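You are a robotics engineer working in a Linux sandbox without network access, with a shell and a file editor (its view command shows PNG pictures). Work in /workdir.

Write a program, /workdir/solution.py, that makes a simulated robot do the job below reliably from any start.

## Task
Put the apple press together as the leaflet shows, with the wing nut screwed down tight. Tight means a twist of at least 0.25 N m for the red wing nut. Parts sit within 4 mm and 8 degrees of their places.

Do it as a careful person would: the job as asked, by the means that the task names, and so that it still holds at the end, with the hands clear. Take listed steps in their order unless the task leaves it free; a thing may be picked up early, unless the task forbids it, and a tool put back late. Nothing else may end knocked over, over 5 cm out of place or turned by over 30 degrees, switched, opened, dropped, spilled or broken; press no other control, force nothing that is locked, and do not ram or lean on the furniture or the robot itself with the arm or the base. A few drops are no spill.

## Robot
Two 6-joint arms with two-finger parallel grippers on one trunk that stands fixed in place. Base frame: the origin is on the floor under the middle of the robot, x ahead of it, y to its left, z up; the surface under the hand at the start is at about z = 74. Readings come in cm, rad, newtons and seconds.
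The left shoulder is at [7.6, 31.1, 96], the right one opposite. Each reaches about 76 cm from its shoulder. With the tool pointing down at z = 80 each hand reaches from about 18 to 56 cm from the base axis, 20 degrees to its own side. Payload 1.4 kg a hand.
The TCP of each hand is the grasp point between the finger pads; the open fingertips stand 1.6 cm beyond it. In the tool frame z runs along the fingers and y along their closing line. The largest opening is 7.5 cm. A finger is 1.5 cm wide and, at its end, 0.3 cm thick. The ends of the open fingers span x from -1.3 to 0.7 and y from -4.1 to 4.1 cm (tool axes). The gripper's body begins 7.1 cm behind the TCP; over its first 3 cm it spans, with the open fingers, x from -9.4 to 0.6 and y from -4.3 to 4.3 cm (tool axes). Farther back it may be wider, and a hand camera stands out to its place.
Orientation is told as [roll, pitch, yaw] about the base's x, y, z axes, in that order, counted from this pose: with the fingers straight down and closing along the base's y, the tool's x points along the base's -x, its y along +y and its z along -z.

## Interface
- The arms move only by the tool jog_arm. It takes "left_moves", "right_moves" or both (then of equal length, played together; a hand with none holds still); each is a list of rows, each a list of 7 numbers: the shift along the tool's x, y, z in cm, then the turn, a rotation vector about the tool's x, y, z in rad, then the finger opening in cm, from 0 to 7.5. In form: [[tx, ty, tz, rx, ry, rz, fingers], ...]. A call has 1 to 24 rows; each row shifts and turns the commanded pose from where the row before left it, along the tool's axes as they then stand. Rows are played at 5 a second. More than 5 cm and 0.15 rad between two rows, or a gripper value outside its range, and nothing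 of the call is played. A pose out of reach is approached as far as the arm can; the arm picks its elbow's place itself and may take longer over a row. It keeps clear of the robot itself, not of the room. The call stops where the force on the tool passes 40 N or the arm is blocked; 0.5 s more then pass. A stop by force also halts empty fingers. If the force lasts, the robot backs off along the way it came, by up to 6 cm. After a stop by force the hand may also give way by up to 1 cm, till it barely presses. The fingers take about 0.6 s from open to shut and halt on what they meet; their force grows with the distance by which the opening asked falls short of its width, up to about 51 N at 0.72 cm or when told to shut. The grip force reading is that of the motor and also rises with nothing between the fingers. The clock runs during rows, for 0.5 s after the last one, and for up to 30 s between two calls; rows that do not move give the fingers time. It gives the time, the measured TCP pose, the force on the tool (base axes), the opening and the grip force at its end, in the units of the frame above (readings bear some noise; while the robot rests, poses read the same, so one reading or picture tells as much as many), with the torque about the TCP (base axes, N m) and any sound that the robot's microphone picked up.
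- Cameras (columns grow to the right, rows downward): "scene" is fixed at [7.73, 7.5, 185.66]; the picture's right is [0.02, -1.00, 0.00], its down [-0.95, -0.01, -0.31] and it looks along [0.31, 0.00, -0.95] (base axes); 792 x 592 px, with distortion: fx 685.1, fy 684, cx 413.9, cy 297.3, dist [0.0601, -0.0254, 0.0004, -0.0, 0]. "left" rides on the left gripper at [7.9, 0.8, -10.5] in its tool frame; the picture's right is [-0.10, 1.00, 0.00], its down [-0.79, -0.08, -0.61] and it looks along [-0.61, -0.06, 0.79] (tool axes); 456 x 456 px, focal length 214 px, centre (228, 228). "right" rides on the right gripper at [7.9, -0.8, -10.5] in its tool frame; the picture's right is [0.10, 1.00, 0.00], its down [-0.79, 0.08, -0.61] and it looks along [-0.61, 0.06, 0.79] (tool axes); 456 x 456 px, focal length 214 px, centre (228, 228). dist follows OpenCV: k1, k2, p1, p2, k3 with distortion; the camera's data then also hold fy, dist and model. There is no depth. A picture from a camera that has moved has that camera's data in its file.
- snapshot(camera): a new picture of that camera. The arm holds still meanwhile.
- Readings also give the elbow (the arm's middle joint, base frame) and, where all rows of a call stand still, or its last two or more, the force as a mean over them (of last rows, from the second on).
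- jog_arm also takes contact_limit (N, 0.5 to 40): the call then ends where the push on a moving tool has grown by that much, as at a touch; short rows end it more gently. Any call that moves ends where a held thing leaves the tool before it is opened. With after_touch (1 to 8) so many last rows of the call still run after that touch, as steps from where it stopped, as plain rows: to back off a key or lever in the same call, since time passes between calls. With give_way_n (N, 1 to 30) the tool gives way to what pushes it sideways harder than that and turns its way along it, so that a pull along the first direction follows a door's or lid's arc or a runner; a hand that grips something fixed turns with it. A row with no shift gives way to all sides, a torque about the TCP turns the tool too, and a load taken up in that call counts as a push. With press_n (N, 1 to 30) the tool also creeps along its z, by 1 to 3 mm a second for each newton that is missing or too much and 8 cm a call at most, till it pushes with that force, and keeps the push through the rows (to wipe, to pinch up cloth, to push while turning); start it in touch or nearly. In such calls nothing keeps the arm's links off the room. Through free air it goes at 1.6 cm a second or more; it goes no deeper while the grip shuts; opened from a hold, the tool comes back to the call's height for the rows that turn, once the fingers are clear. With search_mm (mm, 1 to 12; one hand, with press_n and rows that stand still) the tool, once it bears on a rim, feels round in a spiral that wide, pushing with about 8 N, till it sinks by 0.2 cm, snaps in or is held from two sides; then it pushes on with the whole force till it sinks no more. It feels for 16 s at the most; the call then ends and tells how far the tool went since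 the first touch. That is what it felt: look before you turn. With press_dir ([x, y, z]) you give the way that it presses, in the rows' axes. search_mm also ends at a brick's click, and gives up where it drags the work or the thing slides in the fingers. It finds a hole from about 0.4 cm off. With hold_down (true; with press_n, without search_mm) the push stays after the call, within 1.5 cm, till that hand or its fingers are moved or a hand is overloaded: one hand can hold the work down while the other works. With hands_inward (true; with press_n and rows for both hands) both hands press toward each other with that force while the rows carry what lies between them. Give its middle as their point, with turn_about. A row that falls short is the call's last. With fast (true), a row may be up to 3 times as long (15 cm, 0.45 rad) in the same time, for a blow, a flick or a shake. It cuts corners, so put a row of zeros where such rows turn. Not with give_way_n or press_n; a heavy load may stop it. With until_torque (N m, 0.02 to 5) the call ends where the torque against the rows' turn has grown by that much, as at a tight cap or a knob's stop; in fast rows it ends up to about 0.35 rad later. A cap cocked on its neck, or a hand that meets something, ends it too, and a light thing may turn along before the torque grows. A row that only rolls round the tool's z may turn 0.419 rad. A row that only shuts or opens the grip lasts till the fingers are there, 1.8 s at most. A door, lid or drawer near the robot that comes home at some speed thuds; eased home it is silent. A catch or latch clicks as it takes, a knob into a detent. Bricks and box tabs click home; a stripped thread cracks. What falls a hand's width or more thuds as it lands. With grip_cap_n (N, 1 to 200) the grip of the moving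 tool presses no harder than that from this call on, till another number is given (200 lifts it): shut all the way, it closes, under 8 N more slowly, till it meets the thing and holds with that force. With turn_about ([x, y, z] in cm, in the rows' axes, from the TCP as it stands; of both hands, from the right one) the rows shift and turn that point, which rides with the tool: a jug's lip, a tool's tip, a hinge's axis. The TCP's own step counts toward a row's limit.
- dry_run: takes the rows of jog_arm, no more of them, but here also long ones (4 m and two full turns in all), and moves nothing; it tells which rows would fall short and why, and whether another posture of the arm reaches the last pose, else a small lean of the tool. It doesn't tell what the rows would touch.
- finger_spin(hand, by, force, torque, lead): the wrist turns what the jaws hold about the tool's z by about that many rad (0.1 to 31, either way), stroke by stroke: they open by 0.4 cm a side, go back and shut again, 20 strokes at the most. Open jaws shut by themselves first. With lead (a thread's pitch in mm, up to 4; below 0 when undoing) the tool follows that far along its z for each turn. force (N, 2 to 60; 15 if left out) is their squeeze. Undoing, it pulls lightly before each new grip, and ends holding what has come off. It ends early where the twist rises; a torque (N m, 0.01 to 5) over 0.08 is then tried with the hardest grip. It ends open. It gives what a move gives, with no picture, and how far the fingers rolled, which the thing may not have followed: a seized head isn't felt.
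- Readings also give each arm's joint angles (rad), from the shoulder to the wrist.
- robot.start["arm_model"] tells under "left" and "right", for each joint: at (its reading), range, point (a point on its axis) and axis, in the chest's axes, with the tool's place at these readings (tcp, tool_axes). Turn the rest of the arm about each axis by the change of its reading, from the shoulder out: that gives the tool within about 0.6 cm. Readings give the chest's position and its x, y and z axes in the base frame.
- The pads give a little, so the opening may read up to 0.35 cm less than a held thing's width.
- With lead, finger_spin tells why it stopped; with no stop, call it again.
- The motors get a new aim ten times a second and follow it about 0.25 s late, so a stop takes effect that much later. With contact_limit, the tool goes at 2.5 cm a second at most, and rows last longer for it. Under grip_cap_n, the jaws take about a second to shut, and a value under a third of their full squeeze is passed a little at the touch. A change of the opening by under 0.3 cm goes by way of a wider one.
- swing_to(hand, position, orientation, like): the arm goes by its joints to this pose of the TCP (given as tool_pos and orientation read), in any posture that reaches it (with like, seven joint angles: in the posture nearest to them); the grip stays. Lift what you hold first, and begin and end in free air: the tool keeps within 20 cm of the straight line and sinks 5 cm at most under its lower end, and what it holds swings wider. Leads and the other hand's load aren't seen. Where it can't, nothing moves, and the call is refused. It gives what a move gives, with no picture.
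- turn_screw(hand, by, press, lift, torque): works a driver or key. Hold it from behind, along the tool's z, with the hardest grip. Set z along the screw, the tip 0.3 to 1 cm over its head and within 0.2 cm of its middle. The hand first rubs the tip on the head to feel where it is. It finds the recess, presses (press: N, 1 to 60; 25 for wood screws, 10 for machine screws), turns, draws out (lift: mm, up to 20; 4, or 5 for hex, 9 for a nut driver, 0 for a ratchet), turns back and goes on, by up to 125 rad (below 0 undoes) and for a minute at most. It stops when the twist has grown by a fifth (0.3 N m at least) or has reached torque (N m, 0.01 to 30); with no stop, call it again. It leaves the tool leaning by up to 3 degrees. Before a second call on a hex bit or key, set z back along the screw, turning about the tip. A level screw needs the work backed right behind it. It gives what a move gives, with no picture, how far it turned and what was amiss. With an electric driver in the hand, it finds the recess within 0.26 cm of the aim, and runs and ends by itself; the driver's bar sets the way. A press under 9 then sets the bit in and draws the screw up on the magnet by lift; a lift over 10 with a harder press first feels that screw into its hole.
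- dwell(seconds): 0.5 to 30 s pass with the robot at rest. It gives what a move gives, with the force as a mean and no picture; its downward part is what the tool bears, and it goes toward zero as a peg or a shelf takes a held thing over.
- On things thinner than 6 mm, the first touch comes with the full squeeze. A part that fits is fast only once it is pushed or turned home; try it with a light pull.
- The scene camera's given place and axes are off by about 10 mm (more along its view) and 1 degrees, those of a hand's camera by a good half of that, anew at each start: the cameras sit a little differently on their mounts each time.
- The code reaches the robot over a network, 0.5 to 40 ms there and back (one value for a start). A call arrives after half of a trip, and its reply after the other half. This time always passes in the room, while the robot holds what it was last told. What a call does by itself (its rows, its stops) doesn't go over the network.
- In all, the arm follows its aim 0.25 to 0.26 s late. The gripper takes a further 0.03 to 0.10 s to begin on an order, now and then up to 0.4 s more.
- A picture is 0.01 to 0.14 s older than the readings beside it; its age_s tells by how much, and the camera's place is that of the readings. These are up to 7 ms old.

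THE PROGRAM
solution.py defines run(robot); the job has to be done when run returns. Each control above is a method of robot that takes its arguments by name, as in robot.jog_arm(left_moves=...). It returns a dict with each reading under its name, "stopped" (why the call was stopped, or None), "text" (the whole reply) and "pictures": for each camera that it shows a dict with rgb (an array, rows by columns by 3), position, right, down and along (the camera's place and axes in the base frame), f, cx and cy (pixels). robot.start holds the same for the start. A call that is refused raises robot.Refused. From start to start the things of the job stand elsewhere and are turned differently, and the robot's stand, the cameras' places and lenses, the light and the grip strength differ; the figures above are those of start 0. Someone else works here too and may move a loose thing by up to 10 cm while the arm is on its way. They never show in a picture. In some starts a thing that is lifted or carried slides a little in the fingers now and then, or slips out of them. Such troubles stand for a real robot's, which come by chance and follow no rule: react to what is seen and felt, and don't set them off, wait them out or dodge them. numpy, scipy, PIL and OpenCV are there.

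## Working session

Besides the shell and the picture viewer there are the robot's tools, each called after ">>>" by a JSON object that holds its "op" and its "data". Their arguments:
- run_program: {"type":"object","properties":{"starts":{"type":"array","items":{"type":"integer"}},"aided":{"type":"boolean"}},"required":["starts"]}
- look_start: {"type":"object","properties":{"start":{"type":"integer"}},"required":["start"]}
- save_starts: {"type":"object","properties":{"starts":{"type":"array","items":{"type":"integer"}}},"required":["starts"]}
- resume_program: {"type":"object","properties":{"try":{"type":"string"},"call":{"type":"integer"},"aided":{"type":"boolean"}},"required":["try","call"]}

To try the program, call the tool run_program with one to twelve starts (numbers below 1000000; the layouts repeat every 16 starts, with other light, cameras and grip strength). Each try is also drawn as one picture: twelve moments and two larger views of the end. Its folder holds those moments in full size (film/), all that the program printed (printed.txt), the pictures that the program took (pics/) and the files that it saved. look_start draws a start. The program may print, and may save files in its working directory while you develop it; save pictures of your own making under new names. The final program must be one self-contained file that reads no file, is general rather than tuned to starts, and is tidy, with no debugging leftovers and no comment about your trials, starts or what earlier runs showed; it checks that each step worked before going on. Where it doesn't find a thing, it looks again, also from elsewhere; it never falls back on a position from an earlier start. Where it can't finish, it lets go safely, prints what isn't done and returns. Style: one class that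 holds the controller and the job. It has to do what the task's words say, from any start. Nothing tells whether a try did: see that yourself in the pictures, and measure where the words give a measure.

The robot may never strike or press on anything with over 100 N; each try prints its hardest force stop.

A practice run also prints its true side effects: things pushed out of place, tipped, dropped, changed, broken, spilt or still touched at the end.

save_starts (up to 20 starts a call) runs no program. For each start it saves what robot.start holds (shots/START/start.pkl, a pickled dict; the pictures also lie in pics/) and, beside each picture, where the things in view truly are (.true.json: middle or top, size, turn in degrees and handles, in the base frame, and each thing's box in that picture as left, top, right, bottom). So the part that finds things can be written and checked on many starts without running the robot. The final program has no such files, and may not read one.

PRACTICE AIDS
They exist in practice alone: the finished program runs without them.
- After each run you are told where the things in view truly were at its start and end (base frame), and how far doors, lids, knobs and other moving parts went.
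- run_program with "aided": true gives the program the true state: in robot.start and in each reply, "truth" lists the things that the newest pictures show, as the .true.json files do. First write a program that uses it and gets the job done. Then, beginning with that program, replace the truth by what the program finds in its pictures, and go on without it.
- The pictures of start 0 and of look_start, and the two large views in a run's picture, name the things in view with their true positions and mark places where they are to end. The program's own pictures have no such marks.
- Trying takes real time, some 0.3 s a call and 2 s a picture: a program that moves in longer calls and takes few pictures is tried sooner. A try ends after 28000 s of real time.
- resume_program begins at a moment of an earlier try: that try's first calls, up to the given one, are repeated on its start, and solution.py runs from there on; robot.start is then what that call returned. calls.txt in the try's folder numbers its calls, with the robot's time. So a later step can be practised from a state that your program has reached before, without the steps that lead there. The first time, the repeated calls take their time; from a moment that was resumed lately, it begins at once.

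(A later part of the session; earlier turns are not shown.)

```bash
cd /workdir && cat src/c_job.py
```

```text
# ---------------------------------------------------------------- grips

FURNITURE = [box(pose((55, 0, TABLE - 5)), (45, 70, 5)), box(pose((3, 0, 86.3)), (12, 41, 3)),
             *(tube(pose((6, 30 * side, 0)), 5.7, 89, 101) for side in SIDE.values())]


def grip(point, heading, tilt, width, cost=0.0, pad=0.0):
    """A way to hold a part: the tool's pose on it, with the pads `pad` beyond the TCP on the point."""
    frame = tool(point, heading, tilt * DEG) @ pose((0, 0, -pad))
    return SimpleNamespace(frame=frame, width=width, cost=cost + ((min(tilt, 75) - 25) / 25) ** 2)


def low_grips(point, heading, width):
    """Grips from the side, for a part that has fallen over."""
    return [grip(point, heading, tilt, width, 10 * pad - 4, pad) for tilt in range(45, 141, 10) for pad in (0.6, 1.3, 1.6)]


GRIPS = {
    "stave": [grip((0, 0, 4.3), 0, tilt, 2.8, 0.5) for tilt in range(10, 76, 5)]
             + [grip((0, -back, 4.3), np.pi / 2, tilt, 1.2, back) for tilt in range(10, 76, 5) for back in (0, 0.5)],
    "hoop": [grip((0, side * 5.9, 1.25), 0, tilt, 2.4, pad=0.7) for tilt in range(5, 56, 5) for side in (1, -1)],
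    "plate": [grip((0, 0, 3.2), 0, tilt, 4.0, pad=0.7) for tilt in range(10, 66, 5)],
    "spacer": [grip((0, 0, 2.3), 0, tilt, 5.2, pad=0.7) for tilt in range(10, 66, 5)],
    "collar": [grip((0, 0, 0.95), 0, tilt, 3.6, pad=1.1) for tilt in range(10, 61, 5)],
    "nut": [grip((0, 0, 1.3), askew * DEG, tilt, 2.5, abs(askew) / 5, 0.7)
            for tilt in range(10, 61, 5) for askew in (0, -15, 15)],
}
LOW_GRIPS = {
    "stave": [hold for z in (3.8, 1.0) for hold in low_grips((0, 0, z), 0, 2.8) + low_grips((0, 0, z), np.pi / 2, 1.2)],
    "hoop": [grip((6.0, 0, 1.25), np.pi / 2 + askew, tilt, 2.4, 2, 0.7) for tilt in (-30, -15, 0) for askew in (0, np.pi)],
    "plate": low_grips((0, 0, 3.2), 0, 4.0),
    "spacer": low_grips((0, 0, 2.0), 0, 5.2),
    "collar": low_grips((0, 0, 0.7), 0, 3.6),
    "nut": low_grips((0, 0, 2.1), np.pi / 2, 5.95) + low_grips((0, 0, 1.0), 0, 2.5),
}
STROKE_GRIPS = [grip((0, 0, 1.3), 0, tilt, 2.5, pad=0.7) for tilt in range(20, 71, 5)]
# Offsets, ahead and sideways, at which a part is tried in turn.
TRIES = 0.13 * np.array([(0, 0), (0, 0), (1, 0), (-1, 0), (2, 0), (-2, 0), (0, 1), (0, -1), (3, 0), (-3, 0)])
# How much of the tool's error each step of a descent takes back: in free air, and once the part is guided.
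FREELY, GUIDED = np.full(6, 0.6), 0.2 * np.array([1, 1, 0, 1, 1, 1])
FIRST_TURN, TIGHT = 30 * DEG, 0.45
SLACK = 1.3  # by how much the fingers open wider than a part that they go for
NO_WAY, DEAD_END, RELAY = SimpleNamespace(cost=np.inf), 1000.0, 18.0


def strain(hand, frame, rise, room):
    """The cost of working at a pose and `rise` above it, with so much room round the hand."""
    comfort = ease(hand, frame)
    comfort = comfort if comfort < 0 else min(comfort, ease(hand, shifted(frame, rise * UP)))
    if comfort < 0:
        return np.inf
    room = room() if callable(room) else room
    twist = 1 - frame[:3, 1] @ turn(2, bearing(hand, frame[:3, 3]))[:, 1]
    squeeze = 8 * np.maximum(0, 0.8 - room) ** 2 + 150 * np.maximum(0, 0.1 - room)
    return np.where(room > -0.25, 4 * max(0, 1 - comfort) ** 2 + squeeze + 0.3 * twist, np.inf)


def room_at(frame, opening, solids):
    return gap(placed(frame, hand_balls(opening)), solids, 1.0)


# ---------------------------------------------------------------- controller and job

# What is calibrated on the way: the base's place, the scene camera's mount and, for each arm, the joints'
# zeros, their sag, the shoulder's place and the camera's mount.
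ERRORS = {"base": slice(0, 3), "scene": slice(3, 9), "left": slice(9, 27), "right": slice(27, 45)}
DEVIATIONS = np.repeat([2.0, 0.1, 1.0, 0.015] + 2 * [0.03, 0.0003, 0.25, 0.45, 0.01], [2, 1, 3, 3] + 2 * [6, 3, 3, 3, 3])
UNMODELLED = spread(0.08, 0.003)


class ApplePress:
    """Calibrates the arms on the press's base, finds the parts and puts them together."""

    def __init__(self, robot):
        self.robot, self.reading = robot, robot.start
        self.random = np.random.default_rng(0)
        self.aim = {hand: self.read(hand) for hand in HANDS}
        self.aim_known = dict.fromkeys(HANDS, False)
        self.opening = dict.fromkeys(HANDS, OPEN)
        self.mount = {hand: inverse(self.read(hand)) @ view_of(robot.start["pictures"][hand]).given for hand in HANDS}
        self.errors, self.doubt, self.sightings = np.zeros(len(DEVIATIONS)), np.diag(DEVIATIONS**2), []
        self.first_base, self.tabletop = HERE, None
        self.things = [SimpleNamespace(kind=kind, frame=None, last=None, slot=None, place=None, hand=None)
                       for kind in [*FIXTURES, *(target.kind for target in PLACES)]]
        self.base, self.leaflet, self.rack = self.things[:3]
        self.parts = self.things[3:]
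        self.hoop, self.nut = self.parts[len(SOCKETS)], self.parts[-1]
        for stave, slot in zip(self.parts, RACK_PLACES):
            stave.slot = slot
        self.misses, self.tight = Counter(), False

    # ------------------------------------------------------------ where the hands and things are

    def read(self, hand):
        rotation = Rotation.from_euler("xyz", self.reading[hand + "_orientation"]).as_matrix()
        return pose(self.reading[hand + "_tool_pos"], rotation @ np.diag([-1.0, 1.0, -1.0]))

    def corrected(self, hand, frame, errors=None):
        """The true pose of the tool for a pose as it is read."""
        own = (self.errors if errors is None else errors)[ERRORS[hand]]
        q = joints(hand, frame)[0]
        levers = (carry(frame, (-3, 0, -10)) - chain(hand, q)[1][:3]) @ turn(2, q[0])[:, 0] - [35, 20, 8]
        return shifted(forward(hand, q + own[:6] + np.r_[0, own[6:9] * levers, 0, 0]), own[9:12])

    def as_read(self, hand, frame):
        """The pose that is read when the tool truly is at the given one."""
        guess = frame
        for _ in range(4):
            guess = guess @ inverse(self.corrected(hand, guess)) @ frame
        return guess

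    def where(self, hand):
        return self.corrected(hand, self.read(hand))

    def width(self, hand):
        return float(self.reading[hand + "_gripper_width"])

    def pose_of(self, thing):
        return self.where(thing.hand) @ thing.in_hand if thing.hand else thing.frame

    def solids(self, *without):
        """The things as solids, as far as it is known where they are."""
        return [solid for thing in self.things if thing.frame is not None and all(thing is not other for other in without)
                for solid in put(self.pose_of(thing), SOLIDS[thing.kind])]

    def arms(self, but=None):
        return [solid for hand in HANDS if hand != but for solid in arm_solids(hand, self.where(hand))]

    def load(self, hand):
        return [thing for thing in self.parts if thing.hand == hand]

    def obstacles(self, hand):
        return FURNITURE + self.solids(*self.load(hand)) + self.arms(hand)

    def balls(self, hand):
        """Balls on the hand and on what it holds, in the tool frame."""
        load = [placed(thing.in_hand, SKINS[thing.kind]) for thing in self.load(hand)]
        return np.vstack([hand_balls(max(self.width(hand), self.opening[hand]))] + load)

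    def racked(self):
        return [thing for thing in self.parts if thing.slot is not None]

    def loose(self, kind):
        return [thing for thing in self.parts if thing.kind == kind and thing.place is None]

    def open_places(self):
        """The numbers of the places that may be filled next."""
        free = sorted(set(range(len(PLACES))) - {thing.place for thing in self.parts})
        return [number for number in free if number < len(SOCKETS)] or free[:1]

    def note(self, thing, frame):
        """Notes where a thing is; None where it is lost."""
        if thing.frame is not None:
            thing.last = self.pose_of(thing)[:3, 3]
        thing.frame, thing.hand, thing.place = frame, None, None
        if thing is self.rack:
            for stave in self.racked():
                stave.frame = None if frame is None else frame @ stave.slot

    def judge(self, thing):
        """Tells, and notes, whether a part sits in one of the places that are next."""
        for number in self.open_places():
            target = PLACES[number]
            off = carry(inverse(self.base.frame @ target.frame), thing.frame[:3, 3])
            low, high = (NUT_SEAT - NUT_START - 0.2, 0.1) if thing is self.nut else (-0.5, 0.4)
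            if target.kind == thing.kind and np.hypot(*off[:2]) < target.play and low < off[2] < high \
                    and lean_of(thing.frame) < 0.1:
                thing.place = number
                if thing.kind not in ("hoop", "nut"):
                    thing.frame = self.base.frame @ target.frame
        return thing.place is not None

    # ------------------------------------------------------------ moving

    def play(self, hand, frames, **options):
        """Takes the commanded pose through the frames, one to a row. Tells whether it got to the last."""
        for first in range(0, len(frames), 24):
            part = frames[first:first + 24]
            rows = [[*map(float, steps(inverse(before) @ after)), float(self.opening[hand])]
                    for before, after in zip([self.aim[hand]] + part, part)]
            self.reading = self.robot.jog_arm(**{hand + "_moves": rows}, **options)
            lost = [thing for thing in self.load(hand)
                    if self.width(hand) < thing.width - 0.5 or "left the tool" in self.reading["text"]]
            for thing in lost:
                self.note(thing, None)
            if lost or self.reading["stopped"] or "out of reach" in self.reading["text"]:
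                self.aim[hand], self.aim_known[hand] = self.read(hand), False
                return False
            self.aim[hand] = part[-1]
        return True

    def glide(self, hand, nudge, pace=1.0, **options):
        """Moves the commanded pose along a straight line, by `pace` cm to a row."""
        count = int(max(np.linalg.norm(nudge[:3]) / pace, np.linalg.norm(nudge[3:]) / min(0.05 * pace, 0.12))) + 1
        frames = [nudged(self.aim[hand], np.asarray(nudge) * k / count) for k in range(1, count + 1)]
        return self.play(hand, frames + frames[-1:], **options)

    def steer(self, hand, frame, gain=1.0, pace=1.0, **options):
        """Moves the commanded pose by what separates the tool from a true pose."""
        return self.glide(hand, gain * nudge_between(self.read(hand), self.as_read(hand, frame)), pace, **options)

    def rise(self, hand, height, pace=1.0, **options):
        return self.steer(hand, shifted(self.where(hand), height * UP), 1.0, pace, **options)

    def anchor(self, hand):
        """Gives the arm its commanded pose outright, as a stop leaves it unknown."""
        frame = self.aim[hand]
        angles = Rotation.from_matrix(frame[:3, :3] @ np.diag([-1.0, 1.0, -1.0])).as_euler("xyz")
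        try:
            self.reading = self.robot.swing_to(hand=hand, position=frame[:3, 3].tolist(), orientation=angles.tolist())
            self.aim_known[hand] = True
        except self.robot.Refused:
            self.aim[hand] = self.read(hand)

    def travel(self, hand, frame):
        """Goes through free air to a true pose, keeping low with a load. Tells whether it got there."""
        if not self.aim_known[hand]:
            self.anchor(hand)
        corners = route(hand, self.corrected(hand, self.aim[hand]), frame, self.balls(hand), self.obstacles(hand),
                        0.15 * len(self.load(hand)), self.random)
        if corners is None:
            return False
        frames = paced([self.aim[hand]] + [self.as_read(hand, corner) for corner in corners[1:]])
        return self.play(hand, frames + frames[-1:])

    def fingers(self, hand, opening):
        self.opening[hand] = float(np.clip(opening, 0, OPEN))
        self.play(hand, 3 * [self.aim[hand]])

    def park(self, hand):
        frame = tool((24, 47 * SIDE[hand], 104), 0.7 * SIDE[hand], 15 * DEG)
        for _ in range(3):
            if np.linalg.norm(nudge_between(self.where(hand), frame)) < 3 or self.travel(hand, frame):
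                return
            self.rise(hand, 3.0, contact_limit=15)

    # ------------------------------------------------------------ seeing

    def camera(self, view, errors):
        """The true pose of the camera that took a picture."""
        own = errors[ERRORS[view.name]]
        if view.name == "scene":
            return view.given @ small(own)
        mount = self.mount[view.name]
        return self.corrected(view.name, view.given @ inverse(mount), errors) @ mount @ small(own[12:])

    def picture(self, name):
        view = view_of(self.robot.snapshot(camera=name)["pictures"][name])
        view.name = name
        view.frame = self.camera(view, self.errors)
        return view

    def tool_in(self, view):
        return self.corrected(view.name, view.given @ inverse(self.mount[view.name]))

    def screens(self, view, *without):
        """What may stand in the way of a camera that has just taken a picture."""
        own = [] if view.name == "scene" else hand_screens(self.tool_in(view), self.width(view.name))
        return self.solids(*without) + self.arms(view.name) + own

    def base_at(self, errors):
        x, y, yaw = errors[ERRORS["base"]]
        return nudged(self.first_base, np.array([x, y, 0, 0, 0, yaw]))

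    def misfit(self, view, seen, errors, frame=None):
        """The nudge from the base, or from a fixed frame, to where the camera has seen it."""
        return nudge_between(self.base_at(errors) if frame is None else frame, self.camera(view, errors) @ seen)

    def slope(self, view, seen, frame=None):
        slope, here = np.zeros((6, len(self.errors))), self.misfit(view, seen, self.errors, frame)
        for k in np.r_[ERRORS["base"], ERRORS[view.name]]:
            errors = self.errors + 1e-3 * DEVIATIONS * (np.arange(len(self.errors)) == k)
            slope[:, k] = (self.misfit(view, seen, errors, frame) - here) / (1e-3 * DEVIATIONS[k])
        return slope

    def blur(self, view, frame):
        """How far off a fixed frame may show in a picture, as a covariance."""
        slope = self.slope(view, inverse(view.frame) @ frame, frame)
        return slope @ self.doubt @ slope.T + UNMODELLED

    def learn(self, view, found):
        """Brings the calibration in line with one more sighting of the base."""
        seen = inverse(view.frame) @ found.frame
        self.sightings.append((SimpleNamespace(name=view.name, given=view.given), seen, self.slope(view, seen),
                               np.linalg.inv(found.doubt + UNMODELLED)))
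        for attempt in range(5):
            firmness, pull = np.diag(DEVIATIONS**-2), -self.errors / DEVIATIONS**2
            for old, old_seen, slope, weight in self.sightings:
                misfit = self.misfit(old, old_seen, self.errors)
                weight = weight / (1 + (misfit @ weight @ misfit / 25 if attempt > 1 else 0))
                firmness, pull = firmness + slope.T @ weight @ slope, pull - slope.T @ weight @ misfit
            self.doubt = np.linalg.inv(firmness)
            self.errors = self.errors + self.doubt @ pull
        self.base.frame, view.frame = self.base_at(self.errors), self.camera(view, self.errors)

    def see_base(self, view, pressing=False):
        """The base's pose as a picture has it, or None. Pressing bends the arm, so nothing is learnt then."""
        slope = self.slope(view, inverse(view.frame) @ self.base.frame)
        found = fit(view, self.base.frame, base_shape, slope @ self.doubt @ slope.T + (12 if pressing else 2) * UNMODELLED,
                    self.screens(view, self.base))
        if found.share < 0.5 or found.count < 50:
            return None
        seen = inverse(view.frame) @ found.frame
        if not pressing and found.share > 0.55:
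            self.learn(view, found)
        return view.frame @ seen

    def shape(self, thing):
        if thing is self.rack:
            return shape_of([RACK_SOLID] + [box(stave.slot, STAVE) for stave in self.racked()], 0.6)
        return base_shape if thing is self.base else shape_of(SOLIDS[thing.kind], 0.9 if thing is self.leaflet else 0.3)

    def fit_thing(self, view, thing, frame, doubt):
        screens = self.screens(view, thing, *(self.racked() if thing is self.rack else []))
        found = fit(view, frame, self.shape(thing), doubt + self.blur(view, frame), screens)
        found.good = found.share > (0.43 if thing is self.rack else 0.52) and found.count > 25
        return found

    def viewpoints(self, hand, target, reach, count):
        """Poses from which a hand's camera has the target in view below its fingers, unlike each other."""
        obstacles, balls, found = FURNITURE + self.solids(), self.balls(hand), []
        for _ in range(1500):
            frame = tool((0, 0, 0), bearing(hand, target) + self.random.uniform(-1, 1), self.random.uniform(5, 55) * DEG)
            eye = frame @ self.mount[hand]
            sight = eye[:3, :3] @ [self.random.uniform(-0.2, 0.2), -0.36, 0.93]
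            frame = shifted(frame, target - self.random.uniform(*reach) * sight - eye[:3, 3])
            if ease(hand, frame) > 0.6 and gap(arm_balls(hand, frame, balls), obstacles, 5) > 4 \
                    and not hidden(obstacles, carry(frame, self.mount[hand][:3, 3]), (target - 2 * sight)[None])[0]:
                found.append(frame)
            if len(found) == 40:
                break
        postures = np.array([joints(hand, frame)[0] for frame in found]).reshape(-1, 6)
        apart, chosen = np.linalg.norm(postures - postures.sum(0) / max(len(found), 1), axis=1), []
        for _ in range(min(count, len(found))):
            best = apart.argmax() if chosen else apart.argmin()
            chosen.append(found[best])
            fresh = np.linalg.norm(postures - postures[best], axis=1)
            apart = np.minimum(apart, fresh) if len(chosen) > 1 else fresh
        return chosen

    def looks(self, target, reach, count):
        """Yields pictures of a target by the hands' cameras, the nearer hand's first."""
        for hand in sorted(HANDS, key=lambda hand: -SIDE[hand] * target[1]):
            for frame in self.viewpoints(hand, target, reach, count):
                self.park(OTHER[hand])
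                self.fingers(hand, OPEN)
                if self.travel(hand, frame):
                    yield self.picture(hand)

    def outlooks(self, near=None):
        """Yields pictures of the table: the scene camera's, then the hands' of a point near by and of all the rest."""
        for hand in HANDS:
            self.park(hand)
        yield self.picture("scene")
        for x, y in ([] if near is None else [near[:2]]) + [(48, 22), (48, -22), (36, 0), (64, 22), (64, -22), (62, 0)]:
            yield from self.looks(np.array([x, y, RING_TOP]), (30, 42), 1)

    # ------------------------------------------------------------ finding

    def find(self, view, thing):
        """Looks all over a picture for a thing that stands on the table."""
        screens = self.screens(view, thing, *(self.racked() if thing is self.rack else []))
        height = RING_TOP if thing is self.base else TABLE
        turns = HALF_TURNS if thing is self.rack and len(self.racked()) < len(SOCKETS) else [HERE]
        fits = [self.fit_thing(view, thing, upright(*spot[:2, 3], height, yaw_of(spot)) @ turned,
                               spread((0.6, 0.6, 0.05), (0.003, 0.003, 0.1)))
                for spot in candidates(colour_map(view, thing.kind, screens), thing.kind) for turned in turns]
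        found = max([found for found in fits if found.good], key=lambda found: found.merit, default=None)
        if found:
            self.note(thing, on_table(view, found.frame, height))

    def survey(self, needed, welcome=()):
        """Looks round till the base and the needed things are found standing; finds others on the way."""
        for view in self.outlooks():
            if self.base.frame is None:
                self.find(view, self.base)
                if self.base.frame is None:
                    continue
                self.first_base = self.base.frame
            self.see_base(view)
            for thing in [*needed, *welcome]:
                if thing.frame is None:
                    self.find(view, thing)
            if all(thing.frame is not None for thing in needed):
                return
        for thing in self.things[:len(FIXTURES)]:
            if thing.frame is None:
                raise RuntimeError(f"the {thing.kind} is nowhere to be seen")

    def patches(self, view, thing):
        """A picture's map of a part's colour, the points where that shows unexplained, and what a part may lie on there."""
        grounds = [other for other in self.things if other.kind in ("base", "hoop", "rack" * (thing.kind == "stave"))]
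        bearing_solids = self.solids(*[other for other in self.parts if other.place is None and other.kind != "hoop"])
        colours = colour_map(view, thing.kind, self.screens(view, *grounds), bearing_solids)
        return colours, [spot[:3, 3] for spot in candidates(colours, thing.kind, 4)], FURNITURE[:1] + bearing_solids

    def identify(self, thing, spot):
        """Looks closely at a spot, from two sides at least. Tells whether the part is there, and notes how it lies."""
        tracks, blanks = [], 0
        for view in self.looks(spot, (19, 26), 3):
            fits = [(old.merit, self.fit_thing(view, thing, old.frame, 4 * old.doubt + spread(0.15, 0.02))) for old in tracks]
            fits = [(merit + found.merit, found.frame) for merit, found in fits if found.good]
            if fits:
                frame = max(fits, key=lambda found: found[0])[1]
                frame = frame @ FLIPS.get(thing.kind, HERE) if frame[2, 2] < 0 else frame
                height = TABLE - SKINS[thing.kind][:, 2].min()
                stands = lean_of(frame) < 0.12 and abs(frame[2, 3] - height) < 0.5
                self.note(thing, on_table(view, frame, height) if stands else frame)
                return True
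            colours, points, ground = self.patches(view, thing)
            expected = on_table(view, pose(spot), LOOKS[thing.kind][0])[:3, 3]
            point = next((point for point in points if np.linalg.norm(point - expected) < 5), expected)
            fits = [self.fit_thing(view, thing, frame, spread(0.5, 0.13))
                    for frame in guesses(view, colours, thing.kind, point, ground)]
            tracks = sorted([found for found in fits if found.good] + tracks, key=lambda found: -found.merit)[:6]
            blanks += not tracks
            if blanks == 2:
                break
        return False

    def hunt(self, thing):
        """Looks for a lost part, however it may lie: where its colour shows, and where it last was."""
        last, tried = self.base.frame[:3, 3] if thing.last is None else thing.last, []
        for view in self.outlooks(last):
            _, points, ground = self.patches(view, thing)
            spots = [rested(np.zeros((1, 4)), view.frame[:3, 3], point, ground) + 0.8 * UP for point in points]
            for spot in sorted(spots, key=lambda spot: np.linalg.norm((spot - last)[:2]) > 25) \
                    + [rested(np.zeros((1, 4)), last + 3 * UP, last, ground) + 0.8 * UP]:
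                if all(np.linalg.norm(spot - old) > 3 for old in tried):
                    tried.append(spot)
                    if self.identify(thing, spot):
                        self.judge(thing)
                        return
        raise RuntimeError(f"a {thing.kind} is nowhere to be seen")

    def calibrate(self, hand):
        seen = 0
        for frame in self.viewpoints(hand, self.base.frame[:3, 3], (19, 30), 12):
            if seen < 6 and self.travel(hand, frame):
                seen += self.see_base(self.picture(hand)) is not None
        self.park(hand)
        if seen < 3:
            raise RuntimeError(f"the {hand} hand can't make out the base")

    def begin(self):
        """Finds the things and calibrates both arms."""
        for hand in HANDS:
            here = self.read(hand)
            if here[2, 3] < 98:
                self.steer(hand, tool((*here[:2, 3], 99), 0, 15 * DEG), pace=2.5)
        fixtures, others = [self.leaflet, self.rack], self.parts[len(SOCKETS):]
        self.survey(fixtures, others)
        for hand in HANDS[::-1]:
            self.calibrate(hand)
        view = self.picture("scene")
        self.see_base(view)
        for thing in fixtures + others:
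            self.note(thing, None)
        for thing in fixtures + others:
            self.find(view, thing)
        if any(thing.frame is None for thing in self.things):
            self.survey(fixtures + others)
        self.recover()
        outlines = np.vstack([skin(solid)[:, :2] for solid in self.solids(self.leaflet)])
        self.tabletop = cv2.convexHull(outlines.astype(np.float32))
```

```bash
cd /workdir && cat src/d_job.py; cat src/z_run.py
```

```text
    # ------------------------------------------------------------ picking up and setting down

    def best_pick(self, hand, thing, hold, rest=None):
        """The cost of taking a part with a grip, where it is or from a rest, and the turn of its frame that suits."""
        rest = thing.frame if rest is None else rest
        flips = [HERE] + [FLIPS[kind] for kind in FLIPS if kind == thing.kind and lean_of(rest) > 0.5]
        obstacles, best = FURNITURE + self.solids(thing), (np.inf, HERE)
        for flip, turned in product(flips, TURNS[thing.kind]):
            frame = rest @ flip @ turned @ hold.frame
            cost = strain(hand, frame, 3.5, lambda: room_at(frame, hold.width + SLACK - 0.1, obstacles))
            best = (float(cost), flip @ turned) if cost < best[0] else best
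        return best[0] + 3 * self.misses[hand, hold.frame.tobytes()], best[1]

    def pick(self, way):
        """Takes a part with a grip. Tells whether the hand has it."""
        hand, thing, hold = way.hand, way.thing, way.hold
        turned = self.best_pick(hand, thing, hold)[1]
        self.park(OTHER[hand])
        self.fingers(hand, hold.width + SLACK)
        if not self.travel(hand, shifted(thing.frame @ turned @ hold.frame, 3.6 * UP)):
            return False
        target = self.rack if thing.slot is not None else thing
        doubt = spread((0.5, 0.5, 0.1), (0.004, 0.004, 0.04)) if lean_of(thing.frame) < 0.001 else spread(0.3, 0.04)
        for _ in range(3):
            before = thing.frame
            found = self.fit_thing(self.picture(hand), target, target.frame, doubt)
            self.note(target, found.frame if found.good else None)
            if not found.good:
                return False
            goal = thing.frame @ turned @ hold.frame
            self.steer(hand, shifted(goal, 2.9 * UP))
            if np.linalg.norm(thing.frame[:3, 3] - before[:3, 3]) < 1.0:
                break
        if self.steer(hand, goal, 1.0, 0.6, contact_limit=15):
            self.steer(hand, goal, 0.7)
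            self.fingers(hand, 0)
        if not -0.45 < self.width(hand) - hold.width < 0.3:
            self.fingers(hand, hold.width + SLACK)
            self.rise(hand, 3.5)
            return False
        off = steps(inverse(self.where(hand)) @ goal) * [1, 0, 1, 0, 1, 0]
        thing.in_hand = thing.gripped = small(off) @ inverse(hold.frame)
        thing.hand, thing.slot, thing.width = hand, None, self.width(hand)
        return self.rise(hand, 3.0, 0.5)

    def shows(self, hand, thing, frame):
        """Whether nothing hides a held part from its hand's camera when it is at a pose."""
        eye = carry(frame @ inverse(thing.in_hand), self.mount[hand][:3, 3])
        return hidden(self.solids(thing), eye, placed(frame, SKINS[thing.kind])[:, :3]).mean() < 0.02

    def see_load(self, view, thing):
        """Fits a held part in its hand's picture, as it was gripped or slid. False if it is in view but doesn't fit."""
        hand, screens, best = self.tool_in(view), self.screens(view, thing), None
        frame, axes = hand @ thing.gripped, turn(2, yaw_of(hand))
        plain = thing.kind == "hoop" or thing.kind == "stave" and self.shows(view.name, thing, frame)
        for handicap, shift, lean in ((0, (0.3, 0.1, 0.3), 0.03) if plain else (0, (0.1, 0.08, 0.07), 0.01),
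                                      (0.12, (0.45, 0.1, 0.45), (0.05, 0.1, 0.02)),
                                      (0.2, (0.8, 0.1, 0.8), (0.08, 0.3, 0.03))):
            found = fit(view, frame, self.shape(thing), spread(shift, lean, axes, hand[:3, 3] - frame[:3, 3]), screens)
            if not handicap and found.count < 25:
                return True
            found.merit, found.slid = found.merit - handicap, handicap > 0
            best = found if best is None or found.merit > best.merit else best
            if best.share > 0.8:
                break
        if best.share > 0.42:
            thing.in_hand = inverse(hand) @ best.frame
            thing.gripped = thing.in_hand if best.slid or plain else thing.gripped
        return best.share > 0.42

    def lower(self, thing, goal, height, stride, gain, give=0.85):
        """Lowers a held part to a height over its goal, drawing it toward the goal's axis.

        Tells whether it got there without staying behind its orders by more than `give`.
        """
        def above(level):
            return self.as_read(hand, shifted(goal, level * UP) @ inverse(thing.in_hand))

        hand = thing.hand
        if not hand:
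            return False
        ordered = self.pose_of(thing)[2, 3] - goal[2, 3]
        while ordered > height + 0.03:
            step = np.clip(0.45 * (ordered - height), 0.12, stride) if gain is FREELY else stride
            following = max(height, ordered - step)
            nudge = nudge_between(above(ordered), above(following)) + gain * nudge_between(self.read(hand), above(ordered))
            ordered = following
            if not self.glide(hand, nudge, 0.25) or self.pose_of(thing)[2, 3] - goal[2, 3] - ordered > give:
                return False
        return True

    def let_go(self, thing, frame, rise):
        hand = thing.hand
        self.note(thing, frame)
        self.fingers(hand, self.width(hand) + 0.9)
        self.rise(hand, rise, 0.7)

    def best_rest(self, hand, thing, hold, then=None):
        """The best free spot to leave a part on that is held like this: standing, about to, or else lying.

        `then` is the hand and the grip that are to take it from there.
        """
        obstacles, best = FURNITURE + self.solids(thing), NO_WAY
        balls, heading = SKINS[thing.kind], np.arctan2(-hold.frame[0, 1], hold.frame[1, 1])
        spots = [np.array([x, y, TABLE + 1.0, 0]) for x, y in GRID[::10, ::10].reshape(-1, 2)
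                 if cv2.pointPolygonTest(self.tabletop, (x, y), True) > 2.5]
        spots.sort(key=lambda spot: np.hypot(spot[0] - 6, spot[1] - (0 if then else 30 * SIDE[hand])))
        size = np.linalg.norm(np.ptp(balls, axis=0)) / 2
        spots = [spot for spot in spots if gap(spot[None], obstacles[len(FURNITURE):], 20.0) > min(size, 7.2) + 1.0]
        leans = {0: 0.0, 90: 40.0} if thing.kind == "stave" else {0: 0.0, 15: 2.0, 30: 6.0, 90: 40.0}
        for (rank, spot), lean, askew in product(enumerate(spots[:16]), leans, (0, 0.5, -0.5, 1.0, -1.0)):
            price = leans[lean] + 0.2 * rank + abs(askew)
            if price < best.cost:
                attitude = turn(2, bearing(hand, spot) + askew) @ turn(1, lean * DEG) @ turn(2, -heading)
                rest = pose((*spot[:2], TABLE - (balls[:, :3] @ attitude[2]).min()), attitude)
                frame = rest @ hold.frame
                cost = price + strain(hand, frame, 3.5, lambda: room_at(frame, hold.width + 0.9, obstacles))
                cost += self.best_pick(then.hand, thing, then.hold, rest)[0] if then and cost < best.cost else 0
                best = SimpleNamespace(cost=cost, frame=rest) if cost < best.cost else best
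        return best

    def set_down(self, thing, then=None):
        """Leaves a held part on the table. Tells whether it was put there."""
        hand = thing.hand
        rest = self.best_rest(hand, thing, SimpleNamespace(frame=inverse(thing.in_hand), width=thing.width), then)
        if rest is NO_WAY or not self.travel(hand, shifted(rest.frame, 3.0 * UP) @ inverse(thing.in_hand)):
            return False
        self.see_load(self.picture(hand), thing)
        self.steer(hand, shifted(rest.frame, 1.6 * UP) @ inverse(thing.in_hand))
        self.lower(thing, rest.frame, 0.5, 0.5, FREELY)
        self.lower(thing, rest.frame, -0.5, 0.35, GUIDED)
        if not thing.hand:
            return False
        self.let_go(thing, rest.frame if lean_of(rest.frame) < 0.001 else None, 3.5)
        return True

    def plan_move(self, thing, then=None):
        """The best way to take up a part that lies awkwardly, so that it can be left handier."""
        best = NO_WAY
        for hand, hold in product(HANDS, GRIPS[thing.kind] + LOW_GRIPS[thing.kind]):
            cost = self.best_pick(hand, thing, hold)[0] + hold.cost
            cost += self.best_rest(hand, thing, hold, then).cost if cost < best.cost else 0
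            best = SimpleNamespace(cost=cost, thing=thing, hand=hand, hold=hold, then=then) if cost < best.cost else best
        return best

    # ------------------------------------------------------------ putting in

    def plan_part(self, thing, number):
        """The best hand and grip to bring a round part to its place, how it is turned there and how early it is let go."""
        target, best = PLACES[number], NO_WAY
        obstacles, is_nut = FURNITURE + self.solids(thing), thing is self.nut
        lowest = 0.25 if thing.kind == "hoop" else 0.0
        levels = np.linspace(max(target.mouth - 1.3, lowest), lowest, int(target.mouth) + 1)
        for hand, hold in product(HANDS, GRIPS[thing.kind]):
            price, taken = self.best_pick(hand, thing, hold)
            for turned in ALL_TURNS[::3] if price + hold.cost < best.cost else []:
                seat = self.base.frame @ target.frame @ turned
                if min(ease(hand, shifted(seat @ hold.frame, (target.mouth + 1.3) * UP)),
                       ease(hand, seat @ upright(0, 0, 0, -FIRST_TURN * is_nut) @ hold.frame)) < 0:
                    continue
                swing = abs(wrap(yaw_of(seat) - yaw_of(thing.frame @ taken)))
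                for level in levels:
                    frame = shifted(seat @ hold.frame, level * UP)
                    cost = strain(hand, frame, target.mouth + 1.3 - level, room_at(frame, hold.width + 0.8, obstacles))
                    if not np.isfinite(cost):
                        break
                    cost += price + hold.cost + 0.5 * level + 0.3 * swing
                    if cost < best.cost:
                        best = SimpleNamespace(cost=cost, thing=thing, hand=hand, hold=hold, place=number, turned=turned,
                                               early=level)
        return best

    def plan_stave(self, staves):
        """The best way to set one of the staves, with the cost of then filling the other sockets in their best order.

        A stave that the hand can't get from the rack is to be brought by the other. The camera should see its foot.
        """
        free, loose = self.open_places(), self.loose("stave")
        seated = [box(self.base.frame @ SOCKETS[number], STAVE) for number in free]
        filled = (np.arange(1 << len(free))[:, None] >> np.arange(len(free))) & 1
        lasting, costs, ways = FURNITURE + self.solids(*loose), np.full(filled.shape, DEAD_END), []
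        for hand, hold in product(HANDS, GRIPS["stave"] + LOW_GRIPS["stave"] * (staves[0].slot is None)):
            picks = {id(stave): self.best_pick(hand, stave, hold)[0] for stave in loose}
            stave = min(staves, key=lambda stave: picks[id(stave)] - 0.2 * SIDE[hand] * stave.frame[1, 3])
            relayed = stave.slot is not None and picks[id(stave)] > RELAY
            waiting = [box(other.frame, STAVE) for other in loose if other is not stave]
            usual = np.minimum(sorted(picks[id(other)] for other in self.racked() or loose)[:3], RELAY).mean()
            for k, turned, early in product(range(len(free)), HALF_TURNS, (0.0, 0.6)):
                frame = shifted(seated[k].frame @ turned @ hold.frame, early * UP)
                if ease(hand, frame) < 0:
                    continue
                balls, others = placed(frame, hand_balls(hold.width + 0.8)), filled & (np.arange(len(free)) != k)
                eye, foot = carry(frame, self.mount[hand][:3, 3]) + 2.5 * UP, carry(seated[k].frame, [(0, 0, -2), UP])
                blind = others @ [hides(other, eye, foot).any() for other in seated] + hidden(lasting, eye, foot).any()
                price = hold.cost + (hand == "right") + 1.5 * early + 5 * (blind > 0)
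                rooms = np.minimum(np.where(others, gaps(balls, seated, 1.0), 1.0).min(1), gap(balls, lasting, 1.0))
                costs[:, k] = np.minimum(costs[:, k], price + usual + strain(hand, frame, 2.8 - early, rooms))
                room = min(rooms[0], gap(np.vstack([balls, placed(seated[k].frame, SKINS["stave"])]), waiting, 1.0))
                cost = price[0] + (RELAY if relayed else picks[id(stave)]) + strain(hand, frame, 2.8 - early, room)
                ways.append(SimpleNamespace(cost=cost, thing=stave, hand=hand, hold=hold, place=free[k], turned=turned,
                                            early=early, relayed=relayed))
        to_go = np.zeros(len(filled))
        for state in range(len(filled) - 2, -1, -1):
            to_go[state] = min(costs[state, k] + to_go[state | 1 << k] for k in np.flatnonzero(1 - filled[state]))
        for way in ways:
            way.cost += to_go[1 << free.index(way.place)]
        for way in sorted((way for way in ways if np.isfinite(way.cost)), key=lambda way: way.cost)[:6]:
            if way.relayed:
                near = max(staves, key=lambda stave: SIDE[way.hand] * stave.frame[1, 3])
                way = self.plan_move(near, way)
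            if way is not NO_WAY:
                return way
        return NO_WAY

    def sight(self, way, pressing=False):
        """Looks at the held part and at the base. Gives the pose of the part's place, or None if the part is gone."""
        if not way.thing.hand:
            return None
        view = self.picture(way.hand)
        base = self.see_base(view, pressing)
        if not self.see_load(view, way.thing):
            return None
        return (self.base.frame if base is None else base) @ PLACES[way.place].frame @ way.turned

    def insert(self, way):
        """Starts the held part into its place, trying it a little to this side and that. Gives the place's pose, or None.

        A stave that its neighbours would hide is first looked at from higher up.
        """
        def over(height):
            return shifted(goal, (mouth + 1.3 + height) * UP) @ inverse(thing.in_hand)

        hand, thing, mouth = way.hand, way.thing, PLACES[way.place].mouth
        goal, depth = self.base.frame @ PLACES[way.place].frame @ way.turned, max(way.early, mouth - 1.7)
        lookout = next((height for height in np.arange(0, 9 * (thing.kind == "stave"), 1.0) if ease(hand, over(height)) > 0
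                        and self.shows(hand, thing, over(height) @ thing.in_hand)), 0)
        if not self.travel(hand, over(lookout)):
            return None
        for offset in TRIES:
            goal = self.sight(way)
            if goal is not None and lookout:
                for height in np.linspace(lookout, 0, int(lookout / 3) + 2):
                    self.steer(hand, over(height))
                goal = self.sight(way)
            if goal is None:
                break
            goal = shifted(goal, turn(2, yaw_of(self.where(hand))) @ np.r_[offset, 0])
            self.steer(hand, over(-0.2))
            self.lower(thing, goal, mouth + 0.2, 0.35, FREELY)
            if thing is self.nut:
                if self.thread_on(goal):
                    return goal
            elif self.lower(thing, goal, mouth - 0.75, 0.25, GUIDED, 0.45):
                self.lower(thing, goal, depth or -0.3, 0.35, GUIDED)
                seen = self.sight(way, pressing=True)
                if seen is not None and self.pose_of(thing)[2, 3] - seen[2, 3] < (mouth + depth) / 2:
                    return seen
            self.rise(hand, max(over(lookout)[2, 3] - self.where(hand)[2, 3], 0) + 0.4)
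        return None

    def centre(self, way, goal):
        """Brings the hoop, which has play on the staves, onto the axis of the press."""
        for _ in range(5):
            miss = (goal - self.pose_of(way.thing))[:2, 3]
            if np.linalg.norm(miss) < 0.07:
                return
            self.glide(way.hand, np.r_[miss, 0, 0, 0, 0], 0.25)
            goal = self.sight(way, pressing=True)
            if goal is None:
                return

    def slide_down(self, way, goal):
        """Lowers a part along the spindle, toward the hoop's middle. If it catches, it is drawn to other sides."""
        side = (self.hoop.frame - self.base.frame)[:3, 3] * [1, 1, 0] * (way.thing.kind == "plate")
        for count in range(7):
            if self.lower(way.thing, shifted(goal, side), way.early or -0.4, 0.8, GUIDED) or not way.thing.hand:
                return
            side = 0.3 * turn(2, 2.4 * count)[:, 0]
            self.rise(way.hand, 1.5)
            self.steer(way.hand, shifted(self.where(way.hand), side + (goal - self.pose_of(way.thing))[:3, 3] * [1, 1, 0]))

    def seated(self, way, level):
        """Looks whether a part that was let go at a level over its place sits there, or has sunk out of sight."""
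        thing, target, view = way.thing, PLACES[way.place], self.picture(way.hand)
        base = self.see_base(view)
        drift = HERE if base is None else base @ inverse(self.base.frame)
        fits = [self.fit_thing(view, thing, shifted(drift @ thing.frame, height * UP), spread((0.12, 0.12, 0.4), 0.02))
                for height in np.linspace(0, level, int(max(level, 0) + 1.6))]
        found = max(fits, key=lambda found: found.merit)
        if found.good:
            self.note(thing, inverse(drift) @ found.frame)
        elif fits[0].count > 40 and fits[0].share < 0.4 and target.mouth < 7:
            self.note(thing, None)
            return False
        return self.judge(thing)

    def install(self, way):
        """Brings a part to its place. Tells whether it then sits there."""
        thing = way.thing
        goal = self.insert(way) if self.pick(way) else None
        if goal is not None and thing.kind == "hoop":
            self.centre(way, goal)
        elif goal is not None and thing.kind not in ("stave", "nut"):
            self.slide_down(way, goal)
        if goal is None or not thing.hand:
            return False
        seat = self.base.frame @ PLACES[way.place].frame
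        level = self.pose_of(thing)[2, 3] - seat[2, 3]
        clear = 0 if thing.kind in ("stave", "hoop") else SPINDLE_TOP + 3.0 - self.where(way.hand)[2, 3]
        self.let_go(thing, upright(*seat[:3, 3], yaw_of(self.pose_of(thing))), max(3.3, clear))
        return self.judge(thing) if thing is self.nut else self.seated(way, level)

    # ------------------------------------------------------------ the wing nut

    def swivel(self, hand, angle, pace, **options):
        """Turns the hand about the spindle, by `pace` to a row."""
        start, axis = self.where(hand), self.base.frame
        arc = [self.as_read(hand, axis @ upright(0, 0, 0, part) @ inverse(axis) @ start)
               for part in np.linspace(0, angle, int(abs(angle) / pace) + 2)]
        return self.play(hand, [nudged(self.aim[hand], nudge_between(arc[0], frame)) for frame in arc[1:]], **options)

    def thread_on(self, goal):
        """Turns the held nut on the spindle's tip under a light push. Tells whether it then stands a pull."""
        hand = self.nut.hand
        if not hand:
            return False
        self.lower(self.nut, goal, -0.4, 0.3, GUIDED)
        self.swivel(hand, -FIRST_TURN, 4 * DEG)
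        before = self.where(hand)[2, 3]
        self.rise(hand, 1.2, 0.3)
        if self.nut.hand and self.where(hand)[2, 3] - before < 0.6:
            return self.rise(hand, -0.8, 0.3)
        self.rise(hand, 0.6)
        return False

    def plan_strokes(self):
        """The hand, its grip and the heading from which it best turns the nut by a quarter."""
        def cost(hand, hold, heading):
            return hold.cost + sum(strain(hand, upright(*self.nut.frame[:2, 3], NUT_SEAT, heading - part * DEG)
                                          @ hold.frame, 1.2, 1.0) for part in (-8, 45, 96))

        return min(product(HANDS, STROKE_GRIPS, np.arange(-60, 150, 5) * DEG), key=lambda way: cost(*way))

    def see_nut(self, hand, doubt):
        """Notes how the nut on the spindle is turned and how high it is. Tells whether it shows."""
        view = self.picture(hand)
        found = self.fit_thing(view, self.nut, self.nut.frame, spread((0.05, 0.05, 0.1), (0.003, 0.003, doubt)))
        if found.share > 0.42:
            self.nut.frame = upright(*found.frame[:3, 3], yaw_of(found.frame))
        return found.share > 0.42

    def stroke(self, hand, angle, twists):
        """Turns the gripped nut; once it bears, in small steps with the twist read at rest. Tells whether it is tight."""
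        nut, before = self.nut, yaw_of(self.where(hand))
        running = np.median(twists or [0.1])
        pace = 7 * DEG if nut.frame[2, 3] > NUT_SEAT + 0.12 else 3 * DEG
        free = self.swivel(hand, -angle, pace, until_torque=0.3)
        twist = self.reading[hand + "_ft_torque"][2]
        if free and twist < running + 0.15:
            twists.append(twist)
        bearing_steps = 0
        for _ in range(0 if free else 60):
            if bearing_steps == 2 or wrap(before - yaw_of(self.where(hand))) > angle + 10 * DEG * bearing_steps:
                break
            self.swivel(hand, -2 * DEG, DEG)
            bearing_steps = bearing_steps + 1 if self.reading[hand + "_ft_torque"][2] > running + TIGHT else 0
        turned = wrap(yaw_of(self.where(hand)) - before)
        nut.frame = nut.frame @ upright(0, 0, PITCH * turned / (2 * np.pi), turned)
        return bearing_steps == 2

    def screw_down(self):
        """Turns the nut down by quarters, holding it by hub and by wing tips in turn. Tells whether it is tight."""
        hand, hold, first = self.plan_strokes()
        self.park(OTHER[hand])
        self.fingers(hand, OPEN)
        nut, twists, unsure, tight, unseen = self.nut, [], False, False, 0
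        if not self.travel(hand, shifted(upright(*nut.frame[:3, 3], first) @ hold.frame, 3.5 * UP)):
            return False
        for count in range(45):
            heading = first + 5 * DEG - (first + 5 * DEG - yaw_of(nut.frame)) % (np.pi / 2)
            frame = upright(*nut.frame[:3, 3], heading) @ hold.frame
            self.swivel(hand, wrap(yaw_of(frame) - yaw_of(self.where(hand))), 7 * DEG)
            self.steer(hand, frame, 0.8)
            by_hub = abs(wrap(heading - yaw_of(nut.frame), np.pi)) < 1
            if unsure or count % 4 < 2 and by_hub or nut.frame[2, 3] < NUT_SEAT + 0.03:
                unseen = 0 if self.see_nut(hand, 0.6 if unsure else 0.1) else unseen + 1
                unsure = abs(wrap(heading - yaw_of(nut.frame), np.pi / 2)) > 6 * DEG
                if unseen == 4:
                    self.note(nut, None)
                    break
                if unsure:
                    continue
            self.fingers(hand, 0)
            unsure = abs(self.width(hand) - (2.5 if by_hub else 5.95)) > 0.2
            tight = not unsure and self.stroke(hand, heading - first + 91 * DEG, twists)
            self.fingers(hand, OPEN)
            if tight:
                break
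        self.rise(hand, 4.0)
        if tight and nut.frame[2, 3] > NUT_SEAT + 0.3:
            raise RuntimeError("the nut bears too high on the spindle")
        return tight

    # ------------------------------------------------------------ the job

    def advance(self):
        """Takes the next step of the leaflet, or first makes its part handier. Tells whether that worked."""
        free = self.open_places()
        if not free:
            self.tight = self.screw_down()
            return self.tight
        kind = PLACES[free[0]].kind
        for things in [[thing] for thing in self.loose(kind) if thing.slot is None] + [self.racked()] * bool(self.racked()):
            way = self.plan_stave(things) if kind == "stave" else self.plan_part(things[0], free[0])
            if way.cost >= DEAD_END and things[0].slot is None:
                way = self.plan_move(things[0])
            if np.isfinite(way.cost):
                worked = self.install(way) if hasattr(way, "place") else self.pick(way) and self.set_down(way.thing, way.then)
                self.misses[way.hand, way.hold.frame.tobytes()] += not worked
                return worked
        raise RuntimeError(f"neither hand can get at the {kind}")

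    def recover(self):
        """Frees the hands and finds whatever is lost."""
        for thing in self.parts:
            for _ in range(3):
                if thing.hand and not self.set_down(thing) and thing.hand:
                    self.rise(thing.hand, 2.0, contact_limit=15)
            if thing.hand:
                raise RuntimeError(f"there is no way to set the {thing.kind} down")
        if self.rack.frame is None:
            self.survey([self.rack])
        for thing in self.parts:
            if thing.frame is None:
                self.hunt(thing)

    def build(self):
        self.begin()
        for _ in range(3 * len(PLACES)):
            self.advance()
            if self.tight:
                return
            self.recover()
        raise RuntimeError("too many steps have gone wrong")

    def stand_clear(self):
        """Lowers whatever is held till it bears, lets it go and takes the hands away."""
        for hand in HANDS:
            for thing in self.load(hand):
                self.rise(hand, TABLE - 0.5 - placed(self.pose_of(thing), SKINS[thing.kind])[:, 2].min(), contact_limit=8)
                if thing.hand:
                    self.let_go(thing, self.pose_of(thing), 4.0)
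            self.park(hand)

    def undone(self):
        missing = Counter(thing.kind for thing in self.parts if thing.place is None)
        return [f"{count} x {kind} not in place" for kind, count in missing.items()] + ["nut not tight"] * (not self.tight)


def run(robot):
    press = ApplePress(robot)
    try:
        press.build()
    except (RuntimeError, robot.Refused) as trouble:
        print(f"Stopped, as {trouble}. Not done: {', '.join(press.undone())}.")
    press.stand_clear()
```

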